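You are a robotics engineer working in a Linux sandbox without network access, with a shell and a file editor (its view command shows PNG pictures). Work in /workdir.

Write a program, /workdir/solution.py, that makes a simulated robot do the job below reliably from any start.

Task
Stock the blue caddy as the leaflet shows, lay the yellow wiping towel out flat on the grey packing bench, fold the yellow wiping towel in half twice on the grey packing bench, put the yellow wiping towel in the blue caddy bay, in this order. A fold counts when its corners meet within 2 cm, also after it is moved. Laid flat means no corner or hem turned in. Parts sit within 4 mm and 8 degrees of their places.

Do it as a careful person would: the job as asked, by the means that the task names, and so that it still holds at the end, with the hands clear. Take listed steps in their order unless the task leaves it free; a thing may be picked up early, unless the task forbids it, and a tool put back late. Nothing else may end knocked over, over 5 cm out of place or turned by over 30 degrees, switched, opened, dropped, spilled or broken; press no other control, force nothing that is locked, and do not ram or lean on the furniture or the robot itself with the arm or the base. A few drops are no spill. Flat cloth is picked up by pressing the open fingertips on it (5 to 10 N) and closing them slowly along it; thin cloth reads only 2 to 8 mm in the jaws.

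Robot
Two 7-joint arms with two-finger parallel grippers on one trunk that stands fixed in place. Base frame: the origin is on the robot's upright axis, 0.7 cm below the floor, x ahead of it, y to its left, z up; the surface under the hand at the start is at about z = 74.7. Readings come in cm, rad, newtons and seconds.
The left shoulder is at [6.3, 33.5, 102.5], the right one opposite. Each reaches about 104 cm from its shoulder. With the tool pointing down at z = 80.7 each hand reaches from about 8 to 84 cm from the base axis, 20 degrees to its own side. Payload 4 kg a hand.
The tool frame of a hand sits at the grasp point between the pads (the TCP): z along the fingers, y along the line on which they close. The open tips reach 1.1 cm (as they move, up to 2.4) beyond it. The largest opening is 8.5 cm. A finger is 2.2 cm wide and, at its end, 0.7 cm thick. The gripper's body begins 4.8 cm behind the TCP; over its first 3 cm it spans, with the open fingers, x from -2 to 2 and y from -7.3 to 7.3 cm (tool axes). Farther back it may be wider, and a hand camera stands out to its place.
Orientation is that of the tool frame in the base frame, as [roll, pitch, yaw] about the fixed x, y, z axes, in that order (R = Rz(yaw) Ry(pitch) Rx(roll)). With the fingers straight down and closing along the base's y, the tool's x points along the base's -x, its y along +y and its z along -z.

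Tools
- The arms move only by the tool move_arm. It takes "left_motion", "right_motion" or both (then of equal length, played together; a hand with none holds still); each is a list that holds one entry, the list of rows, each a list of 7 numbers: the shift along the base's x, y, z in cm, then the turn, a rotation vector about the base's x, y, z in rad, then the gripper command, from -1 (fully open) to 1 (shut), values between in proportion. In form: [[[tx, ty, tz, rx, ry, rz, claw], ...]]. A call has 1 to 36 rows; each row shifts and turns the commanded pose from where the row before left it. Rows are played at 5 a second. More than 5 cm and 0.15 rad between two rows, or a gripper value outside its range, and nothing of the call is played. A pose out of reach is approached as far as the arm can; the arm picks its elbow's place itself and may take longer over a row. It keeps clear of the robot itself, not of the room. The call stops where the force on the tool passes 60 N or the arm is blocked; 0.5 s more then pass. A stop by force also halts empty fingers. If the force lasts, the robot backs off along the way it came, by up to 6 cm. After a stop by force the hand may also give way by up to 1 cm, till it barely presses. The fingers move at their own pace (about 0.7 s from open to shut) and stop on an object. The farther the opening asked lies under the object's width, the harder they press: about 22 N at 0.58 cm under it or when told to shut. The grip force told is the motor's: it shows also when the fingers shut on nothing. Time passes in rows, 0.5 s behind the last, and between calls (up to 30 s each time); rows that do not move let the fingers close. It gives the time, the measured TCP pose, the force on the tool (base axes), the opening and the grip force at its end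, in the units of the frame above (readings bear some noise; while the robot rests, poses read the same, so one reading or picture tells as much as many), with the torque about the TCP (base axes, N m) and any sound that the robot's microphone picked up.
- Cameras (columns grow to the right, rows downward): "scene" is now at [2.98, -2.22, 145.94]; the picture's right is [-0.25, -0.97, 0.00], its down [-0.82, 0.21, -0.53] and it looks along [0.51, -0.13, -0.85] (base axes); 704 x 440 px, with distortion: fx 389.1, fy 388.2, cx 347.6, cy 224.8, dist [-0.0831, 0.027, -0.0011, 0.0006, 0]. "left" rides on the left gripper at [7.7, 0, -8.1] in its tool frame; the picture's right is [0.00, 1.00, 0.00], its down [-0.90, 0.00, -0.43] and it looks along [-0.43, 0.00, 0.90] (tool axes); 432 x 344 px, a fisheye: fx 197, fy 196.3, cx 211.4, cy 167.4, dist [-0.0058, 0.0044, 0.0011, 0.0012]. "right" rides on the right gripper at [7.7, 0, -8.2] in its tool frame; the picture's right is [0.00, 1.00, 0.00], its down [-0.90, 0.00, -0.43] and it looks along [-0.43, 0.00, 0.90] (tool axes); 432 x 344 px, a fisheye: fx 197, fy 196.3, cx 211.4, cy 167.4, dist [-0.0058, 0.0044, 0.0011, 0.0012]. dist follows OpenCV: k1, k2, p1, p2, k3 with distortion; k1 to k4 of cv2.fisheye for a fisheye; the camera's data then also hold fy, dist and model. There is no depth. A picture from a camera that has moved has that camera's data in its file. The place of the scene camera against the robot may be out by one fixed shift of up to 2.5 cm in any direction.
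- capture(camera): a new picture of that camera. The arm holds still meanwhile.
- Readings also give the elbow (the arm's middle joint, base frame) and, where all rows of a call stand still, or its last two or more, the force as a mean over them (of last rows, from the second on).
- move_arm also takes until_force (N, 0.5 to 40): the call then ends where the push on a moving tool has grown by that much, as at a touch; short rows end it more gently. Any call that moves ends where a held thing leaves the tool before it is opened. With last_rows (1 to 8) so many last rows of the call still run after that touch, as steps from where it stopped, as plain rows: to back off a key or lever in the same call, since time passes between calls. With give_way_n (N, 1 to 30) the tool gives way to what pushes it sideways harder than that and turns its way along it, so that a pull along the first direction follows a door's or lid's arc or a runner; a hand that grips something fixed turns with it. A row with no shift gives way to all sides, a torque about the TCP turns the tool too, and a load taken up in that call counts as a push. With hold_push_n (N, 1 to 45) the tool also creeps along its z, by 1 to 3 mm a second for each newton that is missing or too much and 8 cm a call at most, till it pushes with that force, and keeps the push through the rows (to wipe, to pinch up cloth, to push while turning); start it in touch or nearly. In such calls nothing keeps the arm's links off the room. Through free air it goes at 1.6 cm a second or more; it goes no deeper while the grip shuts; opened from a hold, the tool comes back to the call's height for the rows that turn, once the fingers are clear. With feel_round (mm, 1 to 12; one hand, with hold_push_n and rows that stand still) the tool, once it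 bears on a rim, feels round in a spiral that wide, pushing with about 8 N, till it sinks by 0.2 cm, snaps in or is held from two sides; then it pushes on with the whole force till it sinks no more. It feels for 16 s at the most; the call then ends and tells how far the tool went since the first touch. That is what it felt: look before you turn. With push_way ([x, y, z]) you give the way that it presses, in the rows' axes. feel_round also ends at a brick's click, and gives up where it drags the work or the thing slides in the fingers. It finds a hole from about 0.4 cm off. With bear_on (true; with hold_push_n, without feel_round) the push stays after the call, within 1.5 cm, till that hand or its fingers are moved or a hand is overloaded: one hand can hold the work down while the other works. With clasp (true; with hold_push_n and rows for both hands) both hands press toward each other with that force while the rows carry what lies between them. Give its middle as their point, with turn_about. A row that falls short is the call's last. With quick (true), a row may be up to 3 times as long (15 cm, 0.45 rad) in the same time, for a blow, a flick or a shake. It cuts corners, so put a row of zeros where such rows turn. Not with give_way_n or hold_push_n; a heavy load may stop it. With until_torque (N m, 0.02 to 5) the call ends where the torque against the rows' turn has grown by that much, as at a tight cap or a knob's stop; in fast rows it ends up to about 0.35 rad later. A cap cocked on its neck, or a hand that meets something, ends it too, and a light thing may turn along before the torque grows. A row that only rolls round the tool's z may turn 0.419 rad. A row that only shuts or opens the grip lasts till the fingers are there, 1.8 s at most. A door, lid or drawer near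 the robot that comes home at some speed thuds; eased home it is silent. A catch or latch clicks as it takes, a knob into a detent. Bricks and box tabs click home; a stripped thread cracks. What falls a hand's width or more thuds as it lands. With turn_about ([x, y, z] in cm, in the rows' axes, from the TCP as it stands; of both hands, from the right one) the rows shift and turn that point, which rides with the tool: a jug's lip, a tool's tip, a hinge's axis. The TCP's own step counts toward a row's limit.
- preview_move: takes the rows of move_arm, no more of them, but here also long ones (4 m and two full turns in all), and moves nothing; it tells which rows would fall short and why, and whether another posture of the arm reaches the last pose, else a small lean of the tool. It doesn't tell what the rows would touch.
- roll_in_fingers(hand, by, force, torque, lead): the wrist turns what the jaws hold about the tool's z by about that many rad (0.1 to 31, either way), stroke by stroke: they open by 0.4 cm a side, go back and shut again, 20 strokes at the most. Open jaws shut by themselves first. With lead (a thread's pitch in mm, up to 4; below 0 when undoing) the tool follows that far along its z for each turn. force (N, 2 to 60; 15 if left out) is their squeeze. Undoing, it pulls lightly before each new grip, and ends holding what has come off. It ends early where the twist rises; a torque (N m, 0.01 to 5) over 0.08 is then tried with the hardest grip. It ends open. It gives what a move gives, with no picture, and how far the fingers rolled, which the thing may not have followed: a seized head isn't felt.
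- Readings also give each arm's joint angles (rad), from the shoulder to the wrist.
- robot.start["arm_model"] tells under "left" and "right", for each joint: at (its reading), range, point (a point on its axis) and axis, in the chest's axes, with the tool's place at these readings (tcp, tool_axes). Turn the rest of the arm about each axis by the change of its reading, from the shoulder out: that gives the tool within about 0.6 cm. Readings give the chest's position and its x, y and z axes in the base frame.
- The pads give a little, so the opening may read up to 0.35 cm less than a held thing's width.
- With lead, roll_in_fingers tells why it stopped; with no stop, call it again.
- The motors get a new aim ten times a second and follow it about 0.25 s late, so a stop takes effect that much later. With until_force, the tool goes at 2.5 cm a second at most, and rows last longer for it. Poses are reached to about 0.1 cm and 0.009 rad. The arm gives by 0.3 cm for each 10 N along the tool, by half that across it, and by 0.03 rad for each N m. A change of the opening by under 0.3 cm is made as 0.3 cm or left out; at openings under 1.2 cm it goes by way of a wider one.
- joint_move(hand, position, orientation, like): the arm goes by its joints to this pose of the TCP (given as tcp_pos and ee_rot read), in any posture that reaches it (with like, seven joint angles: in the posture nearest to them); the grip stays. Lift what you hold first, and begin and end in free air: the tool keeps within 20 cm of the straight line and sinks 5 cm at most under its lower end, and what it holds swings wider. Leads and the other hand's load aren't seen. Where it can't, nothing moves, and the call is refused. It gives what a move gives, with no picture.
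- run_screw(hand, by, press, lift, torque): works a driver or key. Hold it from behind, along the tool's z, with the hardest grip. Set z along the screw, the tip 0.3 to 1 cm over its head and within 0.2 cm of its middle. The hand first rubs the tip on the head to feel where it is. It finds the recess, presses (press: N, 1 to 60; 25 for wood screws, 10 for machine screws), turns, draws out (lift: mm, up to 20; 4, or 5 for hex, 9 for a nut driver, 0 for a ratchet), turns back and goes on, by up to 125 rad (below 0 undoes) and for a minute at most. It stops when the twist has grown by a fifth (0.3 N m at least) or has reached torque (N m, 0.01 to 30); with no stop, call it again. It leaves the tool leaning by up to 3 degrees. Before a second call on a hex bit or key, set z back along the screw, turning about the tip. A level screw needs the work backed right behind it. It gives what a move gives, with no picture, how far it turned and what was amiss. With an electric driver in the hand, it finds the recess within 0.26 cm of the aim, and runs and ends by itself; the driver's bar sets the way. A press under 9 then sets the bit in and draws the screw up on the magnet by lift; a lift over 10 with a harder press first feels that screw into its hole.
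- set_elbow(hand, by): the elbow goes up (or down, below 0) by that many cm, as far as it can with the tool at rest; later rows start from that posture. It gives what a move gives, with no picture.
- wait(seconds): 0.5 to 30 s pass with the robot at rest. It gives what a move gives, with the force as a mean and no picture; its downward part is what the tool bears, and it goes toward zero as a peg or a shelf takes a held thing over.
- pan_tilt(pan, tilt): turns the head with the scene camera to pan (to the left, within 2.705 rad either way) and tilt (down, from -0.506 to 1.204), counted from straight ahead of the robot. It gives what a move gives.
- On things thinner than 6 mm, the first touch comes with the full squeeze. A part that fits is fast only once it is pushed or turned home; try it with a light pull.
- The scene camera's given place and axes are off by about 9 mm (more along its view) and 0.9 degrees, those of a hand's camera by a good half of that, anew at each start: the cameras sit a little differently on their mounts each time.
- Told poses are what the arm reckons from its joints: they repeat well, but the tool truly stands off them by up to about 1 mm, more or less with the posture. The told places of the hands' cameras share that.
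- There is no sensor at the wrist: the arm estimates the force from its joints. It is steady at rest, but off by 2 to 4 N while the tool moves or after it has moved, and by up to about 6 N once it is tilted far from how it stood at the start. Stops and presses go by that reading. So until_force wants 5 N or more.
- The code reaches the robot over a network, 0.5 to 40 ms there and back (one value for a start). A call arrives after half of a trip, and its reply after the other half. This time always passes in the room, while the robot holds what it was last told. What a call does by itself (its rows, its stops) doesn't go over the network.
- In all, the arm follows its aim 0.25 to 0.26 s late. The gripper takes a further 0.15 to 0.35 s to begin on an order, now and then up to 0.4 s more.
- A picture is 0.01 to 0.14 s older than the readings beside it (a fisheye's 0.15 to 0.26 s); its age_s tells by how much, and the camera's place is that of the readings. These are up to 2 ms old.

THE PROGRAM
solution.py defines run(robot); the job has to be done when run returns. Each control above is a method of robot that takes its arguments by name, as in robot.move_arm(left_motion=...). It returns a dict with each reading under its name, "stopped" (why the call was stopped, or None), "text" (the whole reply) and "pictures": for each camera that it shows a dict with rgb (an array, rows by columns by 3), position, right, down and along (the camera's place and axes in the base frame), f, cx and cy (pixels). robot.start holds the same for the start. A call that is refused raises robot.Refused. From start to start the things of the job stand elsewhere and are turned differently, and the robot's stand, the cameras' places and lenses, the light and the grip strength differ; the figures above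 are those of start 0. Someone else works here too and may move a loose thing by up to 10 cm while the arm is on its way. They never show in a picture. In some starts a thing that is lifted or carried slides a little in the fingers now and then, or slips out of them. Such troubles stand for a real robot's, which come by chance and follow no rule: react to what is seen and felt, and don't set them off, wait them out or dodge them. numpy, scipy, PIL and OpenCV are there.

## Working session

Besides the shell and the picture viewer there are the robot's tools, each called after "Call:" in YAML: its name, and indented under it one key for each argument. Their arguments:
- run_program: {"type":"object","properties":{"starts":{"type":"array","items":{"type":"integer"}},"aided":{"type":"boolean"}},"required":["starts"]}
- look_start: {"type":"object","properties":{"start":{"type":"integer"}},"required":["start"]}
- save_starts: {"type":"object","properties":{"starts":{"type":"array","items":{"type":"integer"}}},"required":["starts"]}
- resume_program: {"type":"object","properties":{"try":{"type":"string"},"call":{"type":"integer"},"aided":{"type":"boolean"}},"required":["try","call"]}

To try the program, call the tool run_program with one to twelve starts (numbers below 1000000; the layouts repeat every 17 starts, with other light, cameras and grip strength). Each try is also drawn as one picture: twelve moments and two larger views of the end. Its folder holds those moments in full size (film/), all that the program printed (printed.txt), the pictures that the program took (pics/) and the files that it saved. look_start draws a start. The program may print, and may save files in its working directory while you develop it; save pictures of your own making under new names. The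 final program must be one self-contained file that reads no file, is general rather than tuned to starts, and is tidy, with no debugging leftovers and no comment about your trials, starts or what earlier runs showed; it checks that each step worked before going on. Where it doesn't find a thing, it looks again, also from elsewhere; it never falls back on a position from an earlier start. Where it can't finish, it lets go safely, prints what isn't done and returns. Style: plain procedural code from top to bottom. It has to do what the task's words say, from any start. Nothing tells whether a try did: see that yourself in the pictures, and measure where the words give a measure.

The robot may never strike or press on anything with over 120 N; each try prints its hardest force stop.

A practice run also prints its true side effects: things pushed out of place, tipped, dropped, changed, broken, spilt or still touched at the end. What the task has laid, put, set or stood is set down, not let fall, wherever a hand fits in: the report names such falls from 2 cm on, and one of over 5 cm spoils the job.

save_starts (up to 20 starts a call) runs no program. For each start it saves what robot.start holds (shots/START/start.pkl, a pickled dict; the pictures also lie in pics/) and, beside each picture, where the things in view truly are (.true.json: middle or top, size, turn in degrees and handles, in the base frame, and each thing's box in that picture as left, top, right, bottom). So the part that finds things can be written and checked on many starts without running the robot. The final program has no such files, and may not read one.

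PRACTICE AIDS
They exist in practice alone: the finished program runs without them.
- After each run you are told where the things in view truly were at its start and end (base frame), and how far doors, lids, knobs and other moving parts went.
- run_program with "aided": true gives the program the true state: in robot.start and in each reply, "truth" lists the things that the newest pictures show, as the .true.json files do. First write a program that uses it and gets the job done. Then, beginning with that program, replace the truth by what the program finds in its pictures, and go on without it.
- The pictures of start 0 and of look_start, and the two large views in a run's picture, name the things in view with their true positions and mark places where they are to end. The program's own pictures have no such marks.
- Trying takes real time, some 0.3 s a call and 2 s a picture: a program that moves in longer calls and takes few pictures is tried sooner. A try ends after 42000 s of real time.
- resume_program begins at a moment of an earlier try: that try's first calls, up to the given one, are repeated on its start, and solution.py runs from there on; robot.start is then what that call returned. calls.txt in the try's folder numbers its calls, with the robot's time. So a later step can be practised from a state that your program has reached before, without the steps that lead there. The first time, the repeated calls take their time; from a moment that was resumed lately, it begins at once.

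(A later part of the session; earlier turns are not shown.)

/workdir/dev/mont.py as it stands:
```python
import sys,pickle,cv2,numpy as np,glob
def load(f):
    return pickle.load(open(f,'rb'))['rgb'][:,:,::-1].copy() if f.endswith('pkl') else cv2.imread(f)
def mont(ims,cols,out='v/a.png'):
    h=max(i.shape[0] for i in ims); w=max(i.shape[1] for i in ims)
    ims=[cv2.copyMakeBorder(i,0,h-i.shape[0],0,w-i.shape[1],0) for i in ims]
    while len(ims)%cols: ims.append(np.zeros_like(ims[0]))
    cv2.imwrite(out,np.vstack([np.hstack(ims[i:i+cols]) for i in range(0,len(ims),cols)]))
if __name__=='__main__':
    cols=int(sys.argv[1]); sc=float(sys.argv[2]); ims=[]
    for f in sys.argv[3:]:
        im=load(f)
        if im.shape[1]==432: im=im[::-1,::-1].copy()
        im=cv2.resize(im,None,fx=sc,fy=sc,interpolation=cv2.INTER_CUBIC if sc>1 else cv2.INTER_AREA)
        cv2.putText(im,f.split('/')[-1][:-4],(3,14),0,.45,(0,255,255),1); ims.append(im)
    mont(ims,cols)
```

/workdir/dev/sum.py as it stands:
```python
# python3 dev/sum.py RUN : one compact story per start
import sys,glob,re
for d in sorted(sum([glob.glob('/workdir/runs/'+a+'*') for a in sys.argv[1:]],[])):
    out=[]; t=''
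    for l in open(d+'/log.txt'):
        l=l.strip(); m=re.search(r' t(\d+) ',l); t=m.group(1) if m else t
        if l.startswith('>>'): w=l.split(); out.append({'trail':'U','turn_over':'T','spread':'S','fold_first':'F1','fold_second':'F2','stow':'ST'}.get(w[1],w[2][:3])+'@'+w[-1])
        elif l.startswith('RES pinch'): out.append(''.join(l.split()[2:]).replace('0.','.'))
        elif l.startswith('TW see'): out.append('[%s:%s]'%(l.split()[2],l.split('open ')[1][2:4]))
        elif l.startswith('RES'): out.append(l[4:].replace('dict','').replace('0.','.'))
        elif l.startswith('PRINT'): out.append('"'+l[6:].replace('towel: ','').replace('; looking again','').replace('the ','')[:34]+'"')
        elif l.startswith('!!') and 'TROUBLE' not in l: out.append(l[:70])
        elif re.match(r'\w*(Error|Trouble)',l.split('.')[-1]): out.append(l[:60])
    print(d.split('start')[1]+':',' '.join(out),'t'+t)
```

```bash
cd /workdir && cat src/p4_room.py src/p6_stock.py
```

```text
# ---------------------------------------------------------------- the room

LEAFLET_HEIGHT, WALL_GAP = 28.0, 1.0


def own_axes(points, place):
    """Points in the axes of something flat that lies at (x, y, yaw)."""
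    return (points - vec(place[0], place[1], 0)) @ yawed(place[2])


def on_caddy(points, place=None):
    place = S["caddy"] if place is None else place
    return np.asarray(points, float) @ yawed(place[2]).T + vec(place[0], place[1], 0)


def seat(name):
    return on_caddy([*HOLES[name][:2], CADDY_FLOOR])


def beyond(*excesses):
    """Distance from a solid, given by how much points exceed it along perpendicular ways."""
    return np.sqrt(sum(np.maximum(e, 0) ** 2 for e in excesses)) + np.minimum(np.maximum.reduce(excesses), 0)


def part_distance(points, name, foot, axis):
    z, r = part_shape(name)[:2]
    along = (points - foot) @ axis
    out = np.sqrt(np.maximum(np.sum((points - foot) ** 2, -1) - along ** 2, 0))
    wide = np.flatnonzero(r > 0.75 * r.max())
    low, high = max(wide[0] - 1, 0), min(wide[-1] + 1, len(z) - 1)
    belly = beyond(out - r.max(), z[low] - along, along - (z[high] + z[wide[-1]]) / 2)
    return np.minimum(belly, beyond(out - r[1:-1].min(), -along, along - z[-1]))


def loose_distance(points, without=None):
    """Distance of points from the caddy, the stand and the parts."""
    x, y, z = np.moveaxis(own_axes(points, S["caddy"]), -1, 0)
    outline = beyond(np.abs(x) - CADDY_HALF[0], np.abs(y) - CADDY_HALF[1])
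    nearest = np.minimum(beyond(np.abs(outline + 0.25) - 0.25, z - CADDY_RIM),
                         beyond(np.maximum(outline, INSERT_FRONT - x), z - INSERT_TOP))
    if S["stand"] is not None:
        x, y, z = np.moveaxis(own_axes(points, S["stand"]), -1, 0)
        nearest = np.minimum(nearest, beyond(np.abs(x) - STAND_HALF[0], np.abs(y) - STAND_HALF[1], z - STAND_TOP))
    for name, (foot, axis) in S["parts"].items():
        if name != without:
            nearest = np.minimum(nearest, part_distance(points, name, foot, axis))
    return nearest


def room_distance(points, without=None):
    """Distance of points from everything known but the towel; large ones are cut off."""
    x, y, z = np.moveaxis(points, -1, 0)
    nearest = np.minimum.reduce([beyond(z, S["front"] - x), S["wall"] - y, beyond(S["back"] - x, z - LEAFLET_HEIGHT)]
                                + [length(points - middle) - radius for middle, radius in S["heaps"]])
    low = z < TALLEST + 7
    nearest[low] = np.minimum(nearest[low], loose_distance(points[low], without))
    return nearest


def unhidden(view, points, without=None, first=0.5):
    """Whether nothing known stands between the camera and each point."""
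    rays = unit(camera_pose(view)[0] - points)
    return loose_distance(points[:, None] + rays[:, None] * np.arange(first, 20, 0.5)[:, None], without).min(1) > 0.1


def match_plan(views, middle, half, height, cell, yaws, plan):
    """Where a flat pattern lies within half of middle: (x, y, yaw) and a score up to 1.

    plan(x, y) gives, for each colour, weights over the pattern's own axes.
    """
    steps = np.arange(-half - 22, half + 22.01, cell)
    ground = grid(middle[0] + steps, middle[1] + steps, [height])[:, :, 0]
    patch = np.arange(-22, 22.01, cell)
    patch = grid(patch, patch, [0])[:, :, 0]
    maps = {}
    for colour in plan(patch[..., 0], patch[..., 1]):
        agreed, count = colour_at(views, ground, colour)
        maps[colour] = ((2 * agreed - 1) * (count > 0)).astype(np.float32)
    best = None, -np.inf
    for yaw in yaws:
        local = own_axes(patch, (0, 0, yaw))
        weights = plan(local[..., 0], local[..., 1])
        score = sum(cv2.matchTemplate(maps[c], w.astype(np.float32), cv2.TM_CCORR) for c, w in weights.items())
        score /= sum(np.abs(w).sum() for w in weights.values())
        i, j = np.unravel_index(score.argmax(), score.shape)
        if score[i, j] > best[1]:
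            best = vec(middle[0] - half + i * cell, middle[1] - half + j * cell, yaw), score[i, j]
    return best


def caddy_plan(x, y):
    outline = np.maximum(np.abs(x) - CADDY_HALF[0], np.abs(y) - CADDY_HALF[1])
    insert, around = (outline < -0.5) & (x > INSERT_FRONT), (outline > 0.5) & (outline < 3)
    for hole_x, hole_y, radius in HOLES.values():
        insert &= np.hypot(x - hole_x, y - hole_y) > radius + 0.2
    blue = (outline < 0) & ~insert
    return {"blue": blue * np.where(x > INSERT_FRONT, 3.0, 1.0) - 2.0 * around - 2.0 * insert,
            "insert": 1.0 * insert - 1.0 * (around & (x > INSERT_FRONT))}


def stand_plan(x, y):
    outline = np.maximum(np.abs(x) - STAND_HALF[0], np.abs(y) - STAND_HALF[1])
    return {"wood": 1.0 * (outline < 0) - 1.0 * ((outline > 0) & (outline < 2))}


def caddy_edges(view, place, cache):
    """The caddy's holes and rim in a picture."""
    a = np.arange(20) * np.pi / 10
    t = np.linspace(-0.92, 0.92, 16)
    points = [np.c_[x + r * np.cos(a), y + r * np.sin(a), INSERT_TOP + 0 * a] for x, y, r in HOLES.values()]
    tangents = [np.c_[-np.sin(a), np.cos(a), 0 * a]] * len(HOLES)
    lines = [(0, INSERT_FRONT, INSERT_TOP)] + [(k, s * CADDY_HALF[k], CADDY_RIM) for k in (0, 1) for s in (-1, 1)]
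    for k, at, height in lines:
        points.append(np.eye(3)[k] * at + np.outer(t * CADDY_HALF[1 - k], np.eye(3)[1 - k]) + UP * height)
        tangents.append(np.tile(np.eye(3)[1 - k], (len(t), 1)))
    points = on_caddy(np.vstack(points), place)
    if id(view) not in cache:
        camera = own_axes(camera_pose(view)[0], place)
        far_sides = [True] + [camera[k] / at < 1 for k, at, _ in lines[1:]]
        distinct = np.r_[[True] * (len(a) * len(HOLES)), np.repeat(far_sides, len(t))]
        cache[id(view)] = distinct & unhidden(view, points + 0.15 * UP)
    return (*project_edges(view, points, np.vstack(tangents) @ yawed(place[2]).T), cache[id(view)])


def shift_frame(by):
    """Move the bench frame by (x, y, z, yaw)."""
    S["origin"], S["axes"] = to_base(by[:3]), S["axes"] @ yawed(by[3])


def calibrate(views, frame_spread, mount_spread, reaches):
    """Fit the bench frame and one camera's mount to the caddy as the views show it."""
    camera = views[0]["camera"]
    origin, axes, mount, cache = S["origin"], S["axes"], S["mount"][camera], {}

    def edges(x, view):
        S.update(origin=origin, axes=axes)
        shift_frame(x[:4])
        S["mount"][camera] = mount + x[4:]
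        return caddy_edges(view, S["caddy"], cache)

    spread = np.r_[frame_spread * vec(1, 1, 1, 0.04), mount_spread * vec(1, 1, 1.6, 0.02, 0.02, 0.02)]
    x, _, matched = fit_edges(views, edges, spread, reaches)
    edges(x, views[0])
    return matched


def park(hand):
    """Put an empty hand where it hides nothing and hinders nothing."""
    rise(hand)
    if hand == "left":
        travel(hand, [tip_pose(hand, vec(-6, 10, 27.6), tool_down(150))])
    else:
        travel(hand, [(to_bench([48, -42, S["origin"][2] + 34]), S["axes"].T @ tool_down(170))])


def tour(stops):
    """Left-hand pictures from those of the (x, y, z, yaw, lean) that have room and are within reach."""
    views = []
    for x, y, z, yaw, lean in stops:
        R = tool_down(yaw, lean)
        stop = tip_pose("left", vec(x, y, z - PAD * abs(R[2, 0])) + tip_reach(0.0) * R[:, 2], R)
        q, ease = best_posture("left", [stop])
        if ease > 0 and min(hand_room([stop]), ball_room(arm_balls("left", q), other_arm("left"))) > 1.0:
            travel("left", [stop])
            views.append(look("left"))
    return views


def find_caddy():
    """Put the bench frame roughly under the caddy, from the head's camera."""
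    pan, tilt = S["reading"]["head pan, tilt"]
    for look_round in (0.0, 0.5, -0.5):
        if look_round:
            command("pan_tilt", pan=pan + look_round, tilt=tilt)
        place, score = match_plan([look("scene")], (50, 10), 55, 2.0, 0.5, np.radians(np.arange(-39, 40, 3)), caddy_plan)
        if score > 0.3:
            shift_frame(vec(place[0], place[1], 0, place[2]))
            return
    raise Trouble("the blue caddy is not to be seen")


def measure_frame():
    """Look at the caddy from several sides; this fixes the bench frame and the left camera's mount."""
    glide({"left": [tip_pose("left", vec(-3, 0, 25.6), pose("left")[1])]})
    for yaw in (180, 165, 195, 150):
        views = tour([(-1, 0, 26, yaw, 0)])
        place, _ = match_plan(views, (0, 0), 15, 2.5, 0.4, np.radians(np.arange(-180, 180, 1.5)), caddy_plan)
        shift_frame(vec(place[0], place[1], 0, place[2]))
        if calibrate(views, 1.0, 0.3, (6, 4, 3, 2)) > 0.55:
            break
    else:
        raise Trouble("the caddy's holes are not to be seen")
    for stop in ((4, 0, 15, 180, 12), (8, 0, 12, 180, -20), (8, -2, 12, 130, -10), (10, -1, 12, 90, -20),
                 (8, -3, 12, 90, 20), (9, -1, 12, 50, 0)):
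        views += tour([stop])
        if calibrate(views, 1.0, 0.3, (6, 4, 3, 2)) < 0.55 or calibrate(views[-1:], 1e-4, 1e-4, (2,)) < 0.5:
            return False
    return calibrate(views, 0.5, 0.5, (2, 1.5)) > 0.55


def aim_head():
    """Turn the head to the caddy and the bench on its right, and fit its camera's place to the caddy."""
    way = to_base(vec(0, -16, 0)) - look("scene")["told_position"]
    command("pan_tilt", pan=float(heading(way)), tilt=float(min(np.arctan2(-way[2], length(way[:2])), 1.2)))
    command("wait", seconds=0.5)
    view = look("scene")
    place, _ = match_plan([view], S["caddy"], 8, 2.5, 0.3, [S["caddy"][2]], caddy_plan)
    S["mount"]["scene"][:3] += view["told_axes"] @ S["axes"] @ ((S["caddy"] - place) * [1, 1, 0])
    return calibrate([view], 1e-4, 1.0, (5, 4, 3, 2, 1.5)) > 0.4


def bench_line(views, axis, places, span):
    """The first of the lines across an axis of the bench top that shows as an edge."""
    points = grid(places, np.linspace(*span, 40), [0.0])[:, :, 0]
    points = points[..., [axis, 1 - axis, 2]]
    total = count = 0
    for view in views:
        pixels, normals = project_edges(view, points, np.eye(3)[1 - axis])
        seen = in_sight(view, pixels) & unhidden(view, points.reshape(-1, 3)).reshape(pixels.shape[:2])
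        total, count = total + (seen * edge_strength(view, pixels, normals)).sum(1), count + seen.sum(1)
    score = total / (count + 20)
    first = np.argmax(score >= 0.7 * score.max())
    return places[first + score[first:first + 8].argmax()]


def measure_bench(views):
    """Find the stand, the bench's front edge, the wall along its left edge and the leaflet's foot."""
    S["stand"], _ = match_plan(views, (5, 15), 25, STAND_TOP, 0.3, np.radians(np.arange(-30, 31, 2)), stand_plan)
    S["wall"] = bench_line(views, 1, S["stand"][1] + STAND_HALF[1] + np.arange(1, 25, 0.1), (-15, 35)) + WALL_GAP
    S["front"] = bench_line(views, 0, -CADDY_HALF[0] - np.arange(2, 11, 0.1), (-25, 25))
    S["back"] = bench_line(views, 0, CADDY_HALF[0] + np.arange(12, 45, 0.1), (-8, 25)) - 0.8


def refit_caddy(views):
    """Bring the caddy's place up to date; returns whether the views show it there."""
    for reaches in ((3, 2, 1.5), (6, 4, 3, 2, 1.5)):
        place, cache = S["caddy"], {}
        if len(reaches) > 3:
            yaws = place[2] + np.radians(np.arange(-30, 31, 1.5))
            place, _ = match_plan(views, place, 15, 2.5, 0.4, yaws, caddy_plan)
        change, _, matched = fit_edges(views, lambda x, view: caddy_edges(view, place + x, cache),
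                                       (0.5, 0.5, 0.02), reaches)
        if matched > 0.5:
            S["caddy"] = place + change
            for name in S["stocked"]:
                S["parts"][name] = seat(name), UP
            return True
    return False


# ------------------------------------------------------- stocking the caddy

# For each part: the height above its foot that the fingertips keep clear of, and its width above that.
GRIPS = {
    "hydrometer": (10.6, 3.6), "water bottle": (8.0, 4.8), "grease tub": (3.6, 4.4), "soda bottle": (6.0, 3.9),
    "minus adapter": (3.2, 1.7), "plus adapter": (3.2, 1.7), "fuse tube": (4.2, 2.6), "brush": (5.6, 2.7),
}


def tipped(axis):
    """The shortest turn from upright to an axis."""
    return turn(unit(np.cross(UP, axis)) * np.arccos(np.clip(axis[2], -1, 1)))


def make_hold(name, lean, aside=0.0):
    """A way of holding a part: its foot and axis in tool axes."""
    lowest, width = GRIPS[name]
    R = tool_down(0, lean)
    middle_of_pads = vec(aside, 0, lowest + PAD * (abs(R[0, 2]) + abs(R[2, 2])))
    return vec(0, 0, tip_reach(width) - PAD) - middle_of_pads @ R, UP @ R


def holding_pose(hold, place, yaw, lift=0.0):
    """The tool pose at which a held part is at, or above, a place (foot, axis)."""
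    R = tipped(place[1]) @ tool_down(yaw, np.degrees(np.arctan2(-hold[1][0], -hold[1][2])))
    return place[0] - R @ hold[0] + lift * UP, R


def yaw_options(name, hold, place, gap):
    """Yaws at which the hand, opened by gap, has room round a part, each with a merit up to 1."""
    level = np.degrees(heading(place[1])) % 180
    yaws = np.arange(45, 316, 15) if place[1][2] > 0.95 else (level, level + 180)
    cloud = hand_cloud(GRIPS[name][1] + gap)
    wanted = np.clip(1.0 - 0.15 * cloud[:, 2], 0.7, 2.0)
    poses = [holding_pose(hold, place, yaw) for yaw in yaws]
    room = room_distance(np.array([p + cloud @ R.T for p, R in poses]), name)
    return [(min(merit, 1.0), yaw) for merit, yaw in zip((room / wanted).min(1), yaws) if merit > 0.3]


def carry_path(name, hold, start, start_yaw, end, end_yaw):
    """Tool poses that take a held part from above one place to above another, no higher than needed."""
    z, r = part_shape(name)[:2]
    core = hold[0] + np.linspace(r.max() / 2, z[-1], 6)[:, None] * hold[1]
    cloud = np.vstack([core, hand_cloud(GRIPS[name][1])])
    girth = np.r_[r.max() * np.ones(len(core)), np.zeros(len(cloud) - len(core))]
    for height, turn_on_the_way in itertools.product((5.5, 8.0, 11.0, 14.0, 17.5), (True, False)):
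        first, last = [(vec(*foot[:2], height), axis) for foot, axis in (start, end)]
        halfway = ((first[0] + last[0]) / 2 if turn_on_the_way else last[0]), unit(start[1] + end[1] + 0.01 * UP)
        poses = [holding_pose(hold, first, start_yaw), holding_pose(hold, halfway, (start_yaw + end_yaw) / 2),
                 holding_pose(hold, last, end_yaw)]
        if not turn_on_the_way:
            poses.insert(1, holding_pose(hold, (last[0], start[1]), start_yaw))
        way = [poses[0]] + [step for a, b in zip(poses, poses[1:]) for step in between(a, b, 1.5)]
        room = (room_distance(np.array([p + cloud @ R.T for p, R in way]), name) - girth).min(1)
        by_wall = np.min(S["wall"] - (poses[0][0] + cloud @ poses[0][1].T)[:, 1] - girth)
        if room.min() > min(1.2, by_wall - 0.1):
            return poses
    return None


def plan_transfer(name, end):
    """How to take a part to a place: hold, yaws at both ends and all tool poses; or None."""
    start, choices = S["parts"][name], []
    upright = start[1][2] > 0.95
    for lean, aside in itertools.product(range(-48, 73, 8), (0.0,) if upright else (0.0, 0.4, -0.4, 0.8, -0.8)):
        hold = make_hold(name, lean, aside)
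        if part_distance(hand_cloud(GRIPS[name][1] + 1.6), name, *hold).min() > 0.3:
            for (a, first), (b, last) in itertools.product(yaw_options(name, hold, start, 1.6),
                                                           yaw_options(name, hold, end, 1.0)):
                merit = min(a, b) + 0.4 * (a + b) - 0.004 * abs(lean - 8) - 0.3 * abs(aside)
                choices.append((merit - 0.001 * abs(first - last) - 0.0005 * abs(first - 150), lean, aside, first, last))
    reachable = {}
    for _, lean, aside, first, last in sorted(choices, reverse=True):
        hold = make_hold(name, lean, aside)
        ends = {(lean, first, 0): holding_pose(hold, start, first), (lean, last, 1): holding_pose(hold, end, last)}
        for key, (p, R) in ends.items():
            if key not in reachable:
                reachable[key] = 3 * (best_posture("left", [(above(p), R), (p, R)])[1] > 1)
        if min(reachable[key] for key in ends) > 0:
            grip, release = ends.values()
            carry = carry_path(name, hold, start, first, end, last)
            poses = [(above(grip[0]), grip[1]), grip] + (carry or []) + [release, (above(release[0]), release[1])]
            if carry and best_posture("left", poses)[1] > 0.5:
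                return hold, first, last, poses
            for key in ends:
                reachable[key] -= 1
    return None


def above(p):
    return vec(p[0], p[1], CLEAR_HEIGHT)


def settle(p, R):
    """Go to a pose that is near, exactly."""
    for _ in range(3):
        glide({"left": [(p, R)]}, step=1.5, rest=1)
        if length(pose("left")[0] - p) < 0.06:
            break


def check_hold(name):
    """Look whether the held part has slid in the fingers and the caddy has moved; returns whether either has."""
    views, caddy_was = [look("left"), look("scene")], S["caddy"]
    (p, R), (foot, axis) = pose("left"), S["hold"]
    foot, axis, grip_height = p + R @ foot, R @ axis, GRIPS[name][0] + PAD
    slides = grid(np.arange(-0.8, 0.9, 0.2), np.arange(-2.0, 1.1, 0.2), np.arange(-0.36, 0.37, 0.04)).reshape(-1, 3)
    across = np.cross(R[:, 1], axis)
    axes = np.cos(slides[:, 2:]) * axis + np.sin(slides[:, 2:]) * across
    feet = foot + slides[:, :1] * across + (slides[:, 1:2] + grip_height) * axis - grip_height * axes
    edge, colour, _ = pose_scores(name, feet, axes, views)
    best = np.argmax(edge * (colour + 1) / (1 + 0.15 * length(slides * [2, 1, 6])))
    new_foot, new_axis, _, _ = fit_part(name, feet[best], axes[best], views, (3, 2, 1.5), 0.2, 0.02)
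    slid = length((new_foot - foot) * [1, 1, 0.5]) > 0.25
    if slid:
        foot, axis = new_foot, new_axis
        S["hold"] = (foot - p) @ R * [1, 0, 1], unit(axis @ R * [1, 0, 1])
    S["parts"][name] = foot, axis
    refit_caddy(views[:1]) or refit_caddy(views)
    del S["parts"][name]
    return slid or length(S["caddy"] - caddy_was) > 0.5


def pick_up(name, hold, yaw, poses):
    """Grip a part after two fresh looks at it, and note how it lies in the fingers."""
    width = GRIPS[name][1]
    travel("left", poses)
    views = [look("left")]
    gone = [other for other, (foot, _) in S["parts"].items()
            if length(foot - S["parts"][name][0]) < 16 and is_gone(other, views)]
    if gone:
        raise Trouble(f"the {gone[0]} is not where it was")
    clear = part_height(name) - GRIPS[name][0] + 1.0 if S["parts"][name][1][2] > 0.95 else 5.0
    glide({"left": [holding_pose(hold, S["parts"][name], yaw, clear)]}, step=3.0, rest=1)
    views.append(look("left"))
    foot, axis, score, _ = refind(name, views)
    if score < FOUND / 2 or is_gone(name, views[1:]) or length(foot - S["parts"][name][0]) > 1.0:
        raise Trouble(f"the {name} is not where it was")
    S["parts"][name] = place = foot, (UP if axis[2] > 0.999 else axis)
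    glide({"left": [(*holding_pose(hold, place, yaw, clear), width + 1.6)]}, rest=2)
    if glide({"left": [holding_pose(hold, place, yaw)]}, step=0.5, until_force=9):
        raise Trouble(f"the fingers met something on their way round the {name}")
    settle(*holding_pose(hold, place, yaw))
    set_jaws(["left"], width + 0.5, 0.0)
    if abs(opening("left") - width) > 0.6:
        raise Trouble(f"the fingers did not get the {name}")
    p, R = pose("left")
    S["hold"] = (place[0] - p) @ R * [1, 0, 1], unit(place[1] @ R * [1, 0, 1])
    del S["parts"][name]
    shift_hand("left", 2 * UP, step=0.7)


def insert(name, yaw):
    """Lower the held part into its hole, feeling for the hole if the part lands on its rim."""
    hover = INSERT_TOP - CADDY_FLOOR + 0.7
    offsets = [radius * yawed(np.radians(yaw) + 2 * np.pi * k / count)[:, 0]
               for radius, count in ((0.0, 1), (0.18, 6), (0.36, 10)) for k in range(count)]
    tries = 0
    for count in range(24):
        place = seat(name) + offsets[tries % len(offsets)], UP
        settle(*holding_pose(S["hold"], place, yaw, hover))
        p, R = holding_pose(S["hold"], place, yaw)
        glide({"left": [(p - 0.8 * UP, R)]}, step=0.25, until_force=6)
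        if pose("left")[0][2] < p[2] + 0.9:
            return
        shift_hand("left", UP * max(p[2] + hover - pose("left")[0][2], 0.7))
        tries = 0 if count % 3 == 0 and check_hold(name) else tries + 1
    raise Trouble(f"the {name} does not go into its hole")


def let_go(width):
    """Open the left hand just enough, take it up and open it fully."""
    S["hold"] = None
    set_jaws(["left"], width)
    shift_hand("left", 3 * UP, step=1.0)
    rise("left")
    set_jaws(["left"], WIDEST)


def set_down(name, place, yaw):
    glide({"left": [holding_pose(S["hold"], place, yaw, 2.5)]}, step=2.0)
    glide({"left": [holding_pose(S["hold"], place, yaw, -1.0)]}, step=0.25, until_force=6)
    S["parts"][name] = place
    let_go(GRIPS[name][1] + 1.0)


def free_spots(name):
    """Places in the caddy's bay and on the bench behind it that have room for a part, the best first."""
    spots = on_caddy([(x, y, CADDY_FLOOR) for x in (-6, -9) for y in (0, -4, 4)] + [(27, 0, 0), (27, -8, 0)])
    room = room_distance(spots + 4 * UP, name)
    return [spot for spot, free in zip(spots, room) if free > 6]


def transfer(name):
    """Take a part to its hole or, if the hand cannot, to where it can be gripped better."""
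    ends = [(seat(name), UP)] + [(spot, UP) for spot in free_spots(name)[:1]]
    if S["parts"][name][1][2] < 0.95:
        axis, radius = yawed(S["caddy"][2]) @ vec(0, -1, 0), part_shape(name)[1].max()
        ends += [(spot + radius * UP - part_height(name) / 2 * axis, axis) for spot in free_spots(name)[:1]]
    for end in ends:
        plan = plan_transfer(name, end)
        if plan:
            break
    else:
        raise Trouble(f"there is no room to grip the {name}")
    hold, first, last, poses = plan
    pick_up(name, hold, first, poses)
    glide({"left": poses[2:-2]}, step=3.0, rest=1)
    if poses[-3][0][2] > poses[-2][0][2] + 6:
        check_hold(name)
        end = (seat(name), UP) if end is ends[0] else end
        glide({"left": [holding_pose(S["hold"], end, last, lift) for lift in (poses[-3][0][2] - poses[-2][0][2], 5)]},
              step=2.0, rest=1)
    check_hold(name)
    if over_insert(end[0]):
        insert(name, last)
        S["parts"][name] = seat(name), UP
        let_go(GRIPS[name][1] + 1.0)
    else:
        set_down(name, end, last)


def is_seated(name):
    """Whether a fresh look shows a part at the bottom of its hole."""
    if length(S["parts"][name][0] - seat(name)) > 1.0:
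        return False
    views = [look("left"), look("scene")]
    refit_caddy(views)
    foot, axis, score, _ = fit_part(name, seat(name), UP, views, shift=vec(0.1, 0.1, 0.5), tilt=0.02)
    return score > GONE and abs(foot[2] - CADDY_FLOOR) < 0.6 and axis[2] > 0.99


def free_left_hand(name):
    """After trouble: stand whatever is still held in a free place, and take the hand up."""
    if S["hold"] is None or opening("left") < 0.8:
        let_go(min(opening("left") + 1.0, WIDEST))
        return
    yaw = np.degrees(heading(pose("left")[1][:, 1])) - 90
    try:
        place = (free_spots(name) or [on_caddy([-6, 0, CADDY_FLOOR])])[0], UP
        over = holding_pose(S["hold"], place, yaw, TALLEST + 1)
        rise("left", over[0][2])
        glide({"left": [over]}, step=3.0)
        check_hold(name)
        set_down(name, place, yaw)
    except Trouble:
        shift_hand("left", -UP * pose("left")[0][2], step=0.4, until_force=6)
        let_go(opening("left") + 1.0)


def stock_part(name):
    """Bring a part into its hole, with fresh tries after any trouble; returns whether it is there."""
    for _ in range(7):
        try:
            if name not in S["parts"]:
                raise Trouble(f"the {name} is not to be seen")
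            if not is_seated(name):
                transfer(name)
                if not is_seated(name):
                    continue
            S["stocked"].append(name)
            return True
        except Trouble as trouble:
            print(f"{name}: {trouble}; looking again")
            free_left_hand(name)
            survey([name])
    return False
```

```bash
cd /workdir && python3 dev/sum.py 054; ls runs | tail -15
```

```text
20: (skew=11,wz=2.6,stip=1) [14:30] S@32 U@32 r.40 [17:52] !! NOTE 54 stopped in row 7 (left hand): the held thing left the tool; l.85 [20:48] l.64 [23:52] S@91 l.92r.52 [26:53] U@127 r.72 [29:33] !! NOTE 151 stopped in row 6 (left hand): the held thing left the tool l.75 [32:64] "towel cannot be reached there" [34:67] S@171 l.40r.44 [37:99] F1@199 l.40r.52 [40:50] f1 far (-1.3 .3) near (-1.1 -1.8) F2@221 l.81r.85 [43:27] f2 x(-1.3 1.6 1.7) y(.0 -.2 .7) z(.4 1.3 .9 2.0) GAP 3.1 ST@253 !! CRASH 4) ~~~~~^^^^^^^^^^^^^^^^^^^^^^^^^^^ File "solution.py", line  t712
22: (skew=15,wz=2.35,stip=1) [14:30] S@32 U@32 r.45 [17:52] l.69 [20:47] l.45 [23:56] S@90 l.45r.69 [26:96] F1@118 l.81r.39 [29:47] f1 far (1.1 1.9) near (.7 .8) F2@140 l.84r1.20 [32:26] f2 x(1.2 2.7 2.2) y(1.8 .7 3.6) z(.4 1.5 2.0 3.9) GAP 4.2 ST@171 l1.08 [39:25] st x(.1 1.9 .1) y(.8 .2 3.6) z(.9 2.3 2.6 4.0) GAP 3.8 t526
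23: (skew=15,wz=2.35,stip=.85) [14:30] S@32 U@32 r.59 [17:41] l.53 [20:44] l.49 [23:68] S@90 l.49r.45 [26:98] S@118 l.45r.45 [29:98] F1@146 l.38r.38 [32:51] f1 far (.3 .6) near (.1 .8) F2@168 !! NOTE 177 stopped in row 6 (left hand): the held thing left the tool l1.19r1.23 [35:27] f2 x(.4 1.4 -.1) y(.6 .5 -.3) z(.4 1.0 1.7 3.0) GAP 1.7 ST@200 !! NOTE 207 stopped in row 2 (left hand): the held thing left the tool l1.08 [42:26] st x(.1 .8 -1.1) y(.6 .2 -.4) z(.9 1.6 2.3 3.5) GAP 2.0 t573
27: (skew=11,wz=2.35,stip=1) [14:30] S@32 U@32 r.63 [17:53] l.57 [20:56] l.48 [23:98] S@90 l.48r.44 [26:99] F1@118 !! NOTE 128 stopped in row 5 (right hand): the held thing left the too l.71r.48 [29:53] f1 far (2.0 -3.0) near (2.3 1.5) F2@139 !! NOTE 148 stopped in row 6 (left hand): the held thing left the tool l1.45r.84 [32:27] f2 x(2.4 .4 2.3) y(-2.8 .3 -.7) z(.4 .4 .9 2.2) GAP 3.7 ST@171 !! NOTE 178 stopped in row 2 (left hand): the held thing left the tool l.76 [39:26] st x(.9 -1.1 -1.6) y(-2.8 .5 -.1) z(1.0 2.8 1.5 2.7) GAP 3.8 t545
28: (skew=15,wz=2.6,stip=.85) [14:30] S@32 U@32 r.41 [17:38] l1.09 [20:50] l.44 [23:72] S@90 l.44r.41 [26:96] S@118 l.59r.65 [29:98] F1@146 !! NOTE 156 stopped in row 6 (right hand): the held thing left the too l.41r.53 !! NOTE 162 left hand out of reach, approached as far as the arm can:  !! CRASH Traceback (most recent call last): File "solution.py", line 2 t418
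32: (skew=15,wz=2.35,stip=.7) [14:30] S@32 U@32 "towel is no longer where it was" [17:30] S@43 U@43 r.39 [20:39] l.86 [23:54] l.82 [26:72] S@104 l.66r.47 [29:98] F1@132 l.62r.66 [32:50] f1 far (.1 .5) near (.2 .5) F2@154 l1.25r1.01 [35:28] f2 x(.2 1.7 .7) y(.4 1.3 1.1) z(.1 .7 1.1 1.8) GAP 2.2 ST@186 l1.13 [42:26] st x(-.9 .5 -1.5) y(.6 1.9 1.9) z(.7 1.2 1.7 2.2) GAP 2.4 t509
35: (skew=15,wz=2.6,stip=.7) [14:30] S@32 U@32 r.72 [17:40] l.89 [20:47] l.43 [23:73] S@90 l.43r.43 [26:98] F1@118 l.48r.65 [29:50] f1 far (-.7 .9) near (-.3 -2.0) F2@140 l1.03r.96 [32:27] f2 x(-1.0 1.3 -2.5) y(1.0 -.3 1.7) z(.4 1.0 2.5 2.6) GAP 4.4 ST@171 l.84 [39:25] st x(-1.2 1.0 -3.2) y(.9 -.3 2.0) z(.9 1.5 2.6 2.7) GAP 4.8 t508
42: (skew=15,wz=2.6,stip=1) [14:30] S@32 U@32 r.40 [17:44] l.65 [20:44] l.40 [23:69] S@91 l.40r.43 [26:96] S@119 l.40r.43 [29:98] F1@147 l.65r.43 [32:49] f1 far (1.1 .2) near (1.7 -.6) F2@169 l.79r.89 [35:27] f2 x(1.1 1.4 .5) y(.2 .1 .5) z(.3 .9 1.6 2.6) GAP 1.4 ST@201 l.92 [42:25] st x(.7 1.7 -.3) y(.3 .1 .5) z(.8 1.4 2.0 2.7) GAP 2.0 t585
46: (skew=11,wz=2.35,stip=.7) [14:30] S@32 U@32 r.45 [17:38] l.85 [20:54] l.45 [23:72] S@90 l.68r.45 [26:98] F1@118 l.68r.47 [29:51] f1 far (-.0 1.4) near (.2 .4) F2@140 l1.05r1.20 [32:27] f2 x(.1 1.2 -.4) y(1.4 1.4 1.2) z(.3 .7 1.7 2.2) GAP 1.8 ST@172 l1.05 [39:25] st x(-.1 -.0 -2.6) y(1.4 1.4 1.9) z(.8 1.4 2.2 2.4) GAP 3.2 t514
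49: (skew=11,wz=2.35,stip=.85) [14:30] S@32 U@32 r.45 [17:45] l.51 [20:45] l.51 [23:69] S@91 l.48r.48 [26:98] F1@119 l.64r.67 !! NOTE 133 left hand out of reach, approached as far as the arm can:  !! CRASH , line 1910, in dev_run f3(f2(f1(lay_out()))) ~~^^^^^^^^^^^ F t343
95: (skew=11,wz=2.6,stip=.85) [14:30] S@32 U@32 r.72 [17:36] l.41 [20:51] l.41 [23:57] S@91 l.64r.43 [26:97] S@119 l.43r.41 [29:98] F1@147 l.49r.64 [32:48] f1 far (-1.3 .9) near (-1.3 -2.8) F2@169 l.75r.96 [35:24] f2 x(-1.4 -9.2 -6.2) y(.7 -.1 2.4) z(.4 1.1 2.7 3.5) GAP 9.2 ST@200 l.93 !! CRASH "solution.py", line 1964, in f try: r=g(*a,**k) ~^^^^^^^^ Fil t562
98: (skew=11,wz=2.6,stip=.7) [14:30] S@32 U@32 r.36 [17:44] l.84 [20:33] l.84 [23:55] S@98 l.84r.36 [26:73] U@128 r.40 [29:50] l.40 [32:59] l.44 [35:98] F1@186 l.40r.40 [38:51] f1 far (.4 1.1) near (.5 .4) F2@208 l.80r.80 [41:27] f2 x(.5 1.5 -.4) y(1.2 1.4 1.3) z(.3 .6 1.8 1.9) GAP 2.1 ST@239 l.84 [48:27] st x(-.1 1.5 -2.2) y(1.6 1.8 2.9) z(.8 1.1 2.1 1.7) GAP 3.9 t680
047_start32
052_start15
053_start15
054_start20
054_start22
054_start23
054_start27
054_start28
054_start32
054_start35
054_start42
054_start46
054_start49
054_start95
054_start98
```

```bash
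cd /workdir && cat dev/tp.py dev/raw.py dev/off.py; grep -n "" runs/054_start95/log.txt | sed -n '/fold_first/,/RES f1/p' | cut -c1-260
```

```text
# python3 dev/tp.py RUN:n,n ... : rectified top views round the towel, true corners numbered by height
exec(open('/workdir/dev/off.py').read())
W=int(os.environ.get('W',380)); ims=[]
for a in sys.argv[1:]:
    r,ns=a.split(':')
    for n in ns.split(','):
        v=load(r,int(n)); raw=np.clip(v['rgb'][:,:,::-1]*150,0,255).astype('u1'); t=v['truth'].get('yellow wiping towel')
        c=to_bench(t['centre']); h=float(os.environ.get('H',22 if t['lies_open']>.29 else 13)); k=W/2/h
        g=grid(c[0]+h-np.arange(W)/k,c[1]+h-np.arange(W)/k,[1.0])[:,:,0]; im=np.ascontiguousarray(sample(raw,project(v,g))); cam=camera_pose(v)[0]
        for i,q in enumerate(sorted(to_bench(t['own_corners']).tolist(),key=lambda q:q[2])):
            q=cam+(q-cam)*(1-cam[2])/(q[2]-cam[2]); u=(int((c[1]+h-q[1])*k),int((c[0]+h-q[0])*k)); cv2.circle(im,u,2,[(255,0,0),(0,160,0),(0,0,255),(255,0,255)][i],-1)
        cv2.putText(im,r[:3]+'/'+r.split('start')[-1]+':'+n,(3,14),0,.45,(0,0,255),1); ims.append(im)
mont(ims,min(len(ims),int(os.environ.get('C',4))))
# python3 dev/raw.py RUN:n ... : raw hand pictures, cropped round the fingertips
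exec(open('/workdir/dev/off.py').read())
W=int(os.environ.get('W',330)); Z=int(os.environ.get('Z',260)); ims=[]
for a in sys.argv[1:]:
    r,ns=a.split(':')
    for n in ns.split(','):
        v=load(r,int(n)); raw=np.clip(v['rgb'][:,:,::-1]*160,0,255).astype('u1'); cam=v['camera']
        p,R=pose(cam if cam!='scene' else 'left'); u,w=project(v,p+2*R[:,2]); k=W/Z
        im=cv2.warpAffine(raw,np.array([[k,0,W/2-k*u],[0,k,W*.6-k*w]]),(W,W),flags=cv2.INTER_CUBIC); cv2.putText(im,r[:3]+':'+n,(3,14),0,.45,(0,0,255),1); ims.append(im)
mont(ims,min(len(ims),int(os.environ.get('C',6))))
# offline helpers: load the solution's parts and old exploration pictures
import sys,glob,pickle,os,time,json
sys.path[:0]=['/workdir','/workdir/dev']
exec(compile(''.join(open(f).read() for f in sorted(glob.glob('/workdir/src/p*.py'))),'/workdir/build.py','exec'))
open('/workdir/build.py','w').write(''.join(open(f).read() for f in sorted(glob.glob('/workdir/src/p*.py'))))
from mont import mont
from tab import truth as start_truth
np.set_printoptions(precision=2,suppress=True,linewidth=170)
def true_frame(st):
    c=start_truth(st)['blue call-out caddy']
    S.update(origin=vec(*c['centre'][:2],c['foot_top_z'][0]),axes=yawed(np.radians(c['yaw']+90)),mount={k:np.zeros(6) for k in ('left','right','scene')})
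def old_view(f):
    p=pickle.load(open(f,'rb')); r={}
    for h in HANDS:
        r[h+'_tcp_pos']=p['tool'][h][0]; r[h+'_ee_rot']=Rotation.from_matrix(p['tool'][h][1]).as_euler('xyz'); r[h+'_grip_width']=p['width'][h]
    S['reading']=r
    return make_view(p['cam'],p)
def bgr(view,k=1,mask=True):
    im=np.clip(view['rgb'][:,:,::-1]*150,0,255).astype('u1')
    im=cv2.resize(im,None,fx=k,fy=k,interpolation=cv2.INTER_CUBIC)
    if mask: cv2.drawContours(im,cv2.findContours(cv2.resize(view['clear'].astype('u1'),None,fx=k,fy=k,interpolation=0),cv2.RETR_LIST,2)[0],-1,(0,160,0),1)
    return im
def dots(im,px,k=1,c=(255,0,255),r=0):
    for u in np.reshape(px,(-1,2)):
        if np.abs(u).max()<5000: cv2.circle(im,tuple(np.round((u+.5)*k-.5).astype(int).tolist()),r,c,-1)
NAMES={'hydrometer':'bulb hydrometer','water bottle':'top-up water bottle','grease tub':'terminal grease tub','soda bottle':'soda wash bottle','minus adapter':'minus post adapter','plus adapter':'plus post adapter','fuse tube':'spare fuse tube','brush':'terminal brush'}
def cal_frame(st):
    true_frame(st); y=pickle.load(open('/workdir/dev/cal.pkl','rb'))[st]
    S['origin']=S['origin']+S['axes']@y[:3]; S['axes']=S['axes']@yawed(y[3]); S['mount']['left']=y[4:]
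def true_feet(st):
    T=start_truth(st); return {n:to_bench([*T[m]['centre'][:2],T[m]['foot_top_z'][0]]) for n,m in NAMES.items()}
class Fake:
    def __init__(s,st): s.start=pickle.load(open(f'/workdir/shots/{st}/start.pkl','rb'))
    def capture(s,camera): return s.start
def rundir(r): return glob.glob('/workdir/runs/'+r+'*')[0] if not os.path.isdir('/workdir/runs/'+r) else '/workdir/runs/'+r
def load(r,n,state=True):
    cam,p,st,tr=pickle.load(open(rundir(r)+'/v%03d.pkl'%n,'rb')); p['rgb']=cv2.imdecode(p['rgb'],1)
    keep=dict(S); S.update(st); S.setdefault('clouds',{}); v=make_view(cam,p); v['n']=n; v['truth']={t['name']:t for t in tr or []}; v['raw']=p['rgb']
    if not state: S.update(keep)
    return v
def staged(st):
    "state of a start with the caddy stocked and both hands parked"
    begin(Fake(st)); true_frame(st); S['reading']=dict(S['reading'])
    S.update(wall=32.6,front=-20.4,back=39.2,stand=vec(-.5,21.2,0),stocked=list(HOLES),site=vec(-1.6,-29.3,0),heaps=[(vec(4,-60.8,0),13.3)])
    S['parts']={n:(seat(n),UP) for n in HOLES}
    for h,p in (('left',(vec(-6,10,30),tool_down(150))),('right',(to_bench([48,-42,S['origin'][2]+34]),S['axes'].T@tool_down(170)))):
        S['reading'][h+'_joint angles']=best_posture(h,[p])[0]
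def RR(a): return '(%.0f,%.0f)'%((np.degrees(heading(a[:,1]))-90)%360,np.degrees(np.arctan2(-a[2,0],-a[2,2])))
187:>> fold_first at call 147
188:= plan_pinch -> {left:R(90,-8,0) right:R(-90,-8,0)} [1.0s]
189:#148 move_ t374 l [-6.05 9.95 29.97] R(-210,-0,0) F [ 1 -1 1] w 5.05 q3 0.05 ey 2.47 r [ 2.47 -65.5 34.05] R(-176,-0,-0) F [-2 2 -1] w 5.05 q3 0.14 ey -65.71 
190:#149 move_ t377 l [ 0.64 -14.34 16.6 ] R(-259,-8,0) F [1 0 0] w 5.05 q3 -0.23 ey -2.15 
191:#150 move_ t381 r [ 0.66 -45.15 16.5 ] R(-79,-8,-0) F [ 1 3 -2] w 5.05 q3 -0.32 ey -63.51 
192:#151 pic 30 left
193:#152 move_ t383 l [ 0.49 -14.31 5.46] R(-259,-8,0) F [ 2 0 -1] w 5.05 q3 -0.23 ey -2.18 r [ 0.55 -45.26 5.43] R(-79,-8,-0) F [0 1 0] w 5.05 q3 -0.28 ey -61.67 
194:#153 move_ t386 l [ 0.53 -14.28 2.76] R(-260,-8,0) F [0 0 2] w 5.08 q3 -0.20 ey -2.65 {until_force:6}
195:#154 move_ t390 r [ 0.58 -45.28 2.67] R(-79,-8,0) F [-1 1 2] w 5.05 q3 -0.27 ey -61.17 {until_force:6}
196:#155 move_ t392 l [ 0.71 -14.3 2.91] R(-259,-8,-0) F [ 2 -1 8] w 3.31 q3 -0.20 ey -2.67 r [ 0.89 -45.2 2.85] R(-79,-8,1) F [1 0 7] w 3.28 q3 -0.26 ey -61.00 {hold_push_n:8}
197:#156 move_ t396 l [ 0.48 -14.27 2.98] R(-259,-8,-0) F [0 0 8] w 1.68 q3 -0.20 ey -2.49 r [ 0.53 -45.25 2.96] R(-79,-8,1) F [2 1 8] w 1.68 q3 -0.27 ey -61.25 {hold_push_n:8}
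198:#157 move_ t404 l [ 0.51 -14.29 2.97] R(-259,-8,-0) F [0 1 8] w 0.49 q3 -0.20 ey -2.55 r [ 0.42 -45.4 2.95] R(-80,-8,0) F [-1 0 8] w 0.64 q3 -0.26 ey -61.04 {hold_push_n:8}
199:#158 move_ t405 l [ 0.51 -14.29 2.97] R(-259,-8,-0) F [0 1 8] w 0.49 q3 -0.20 ey -2.55 r [ 0.42 -45.4 2.95] R(-80,-8,0) F [-1 0 8] w 0.64 q3 -0.26 ey -61.04 
200:RES pinch l 0.49 r 0.64
201:#159 move_ t412 l [-14.76 -16.89 21.39] R(-194,-8,0) F [-1 1 -1] w 0.49 q3 0.03 ey -6.53 r [ 12.94 -24.08 21.31] R(-13,1,11) F [-1 1 -1] w 0.35 q3 -0.52 ey -52.83 
202:#160 move_ t415 l [-16.77 -15.99 19.1 ] R(-180,-8,0) F [ 1 0 -1] w 0.49 q3 0.08 ey -7.22 r [ 13.69 -16.51 19.03] R(2,5,12) F [ 0 1 -1] w 0.35 q3 -0.54 ey -47.19 
203:#161 move_ t422 l [-16.54 -36.48 3.86] R(-180,-8,-0) F [0 2 1] w 0.49 q3 0.14 ey -24.41 r [ 14.45 -36.6 4.05] R(-0,-8,0) F [-1 4 3] w 0.35 q3 -0.50 ey -56.08 
204:#162 move_ t425 l [-17.11 -36.57 7.42] R(-180,-8,0) F [ 3 0 -1] w 3.97 q3 0.14 ey -23.00 r [ 14.89 -36.55 7.4 ] R(-0,-8,0) F [-2 2 -2] w 4.09 q3 -0.51 ey -56.11 
205:#163 move_ t427 l [-17.3 -36.42 19.52] R(-180,-8,0) F [ 1 2 -1] w 3.97 q3 0.15 ey -18.21 r [ 15.25 -36.67 19.58] R(-1,-8,-0) F [-1 1 -1] w 4.09 q3 -0.52 ey -55.24 
206:= fold_first -> None [1.6s]
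207:#164 move_ t428 r [ 15.24 -36.69 20.84] R(-1,-8,-0) F [ 0 2 -1] w 4.03 q3 -0.52 ey -54.97 
208:#165 joint t436 r [ 2.54 -65.46 33.97] R(-176,0,0) F [-1 2 0] w 4.03 q3 0.02 ey -66.71 
209:#166 move_ t438 l [-14.1 -27.49 24.97] R(-190,-15,-0) F [ 0 -2 1] w 3.97 q3 0.14 ey -10.79 
210:#167 pic 31 left
211:#168 move_ t441 l [-5.97 9.95 29.94] R(-210,0,-0) F [1 0 0] w 3.97 q3 0.20 ey 0.72 
212:#169 pic 32 scene
213:TW see 32 (-18.1 -23.0 1.0) (-16.9 -20.2 0.4) (16.6 -21.8 0.4) (15.3 -20.9 1.0) open 0.48 top 4.4 GAP 3.1
214:QUAD 534.65 (-17.9 -20.8) (-16.7 -37.9) (17.6 -34.7) (15.6 -21.0)
215:RES f1 far (-1.3 0.9) near (-1.3 -2.8)
```

```bash
cd /workdir && rm -f v/a.png; python3 dev/tp.py 054_start95:28,31 054_start35:25,28 054_start20:36,39 054_start27:25,28 054_start22:25,28 054_start98:34,37; ls v/a.png
```

```text
v/a.png
```

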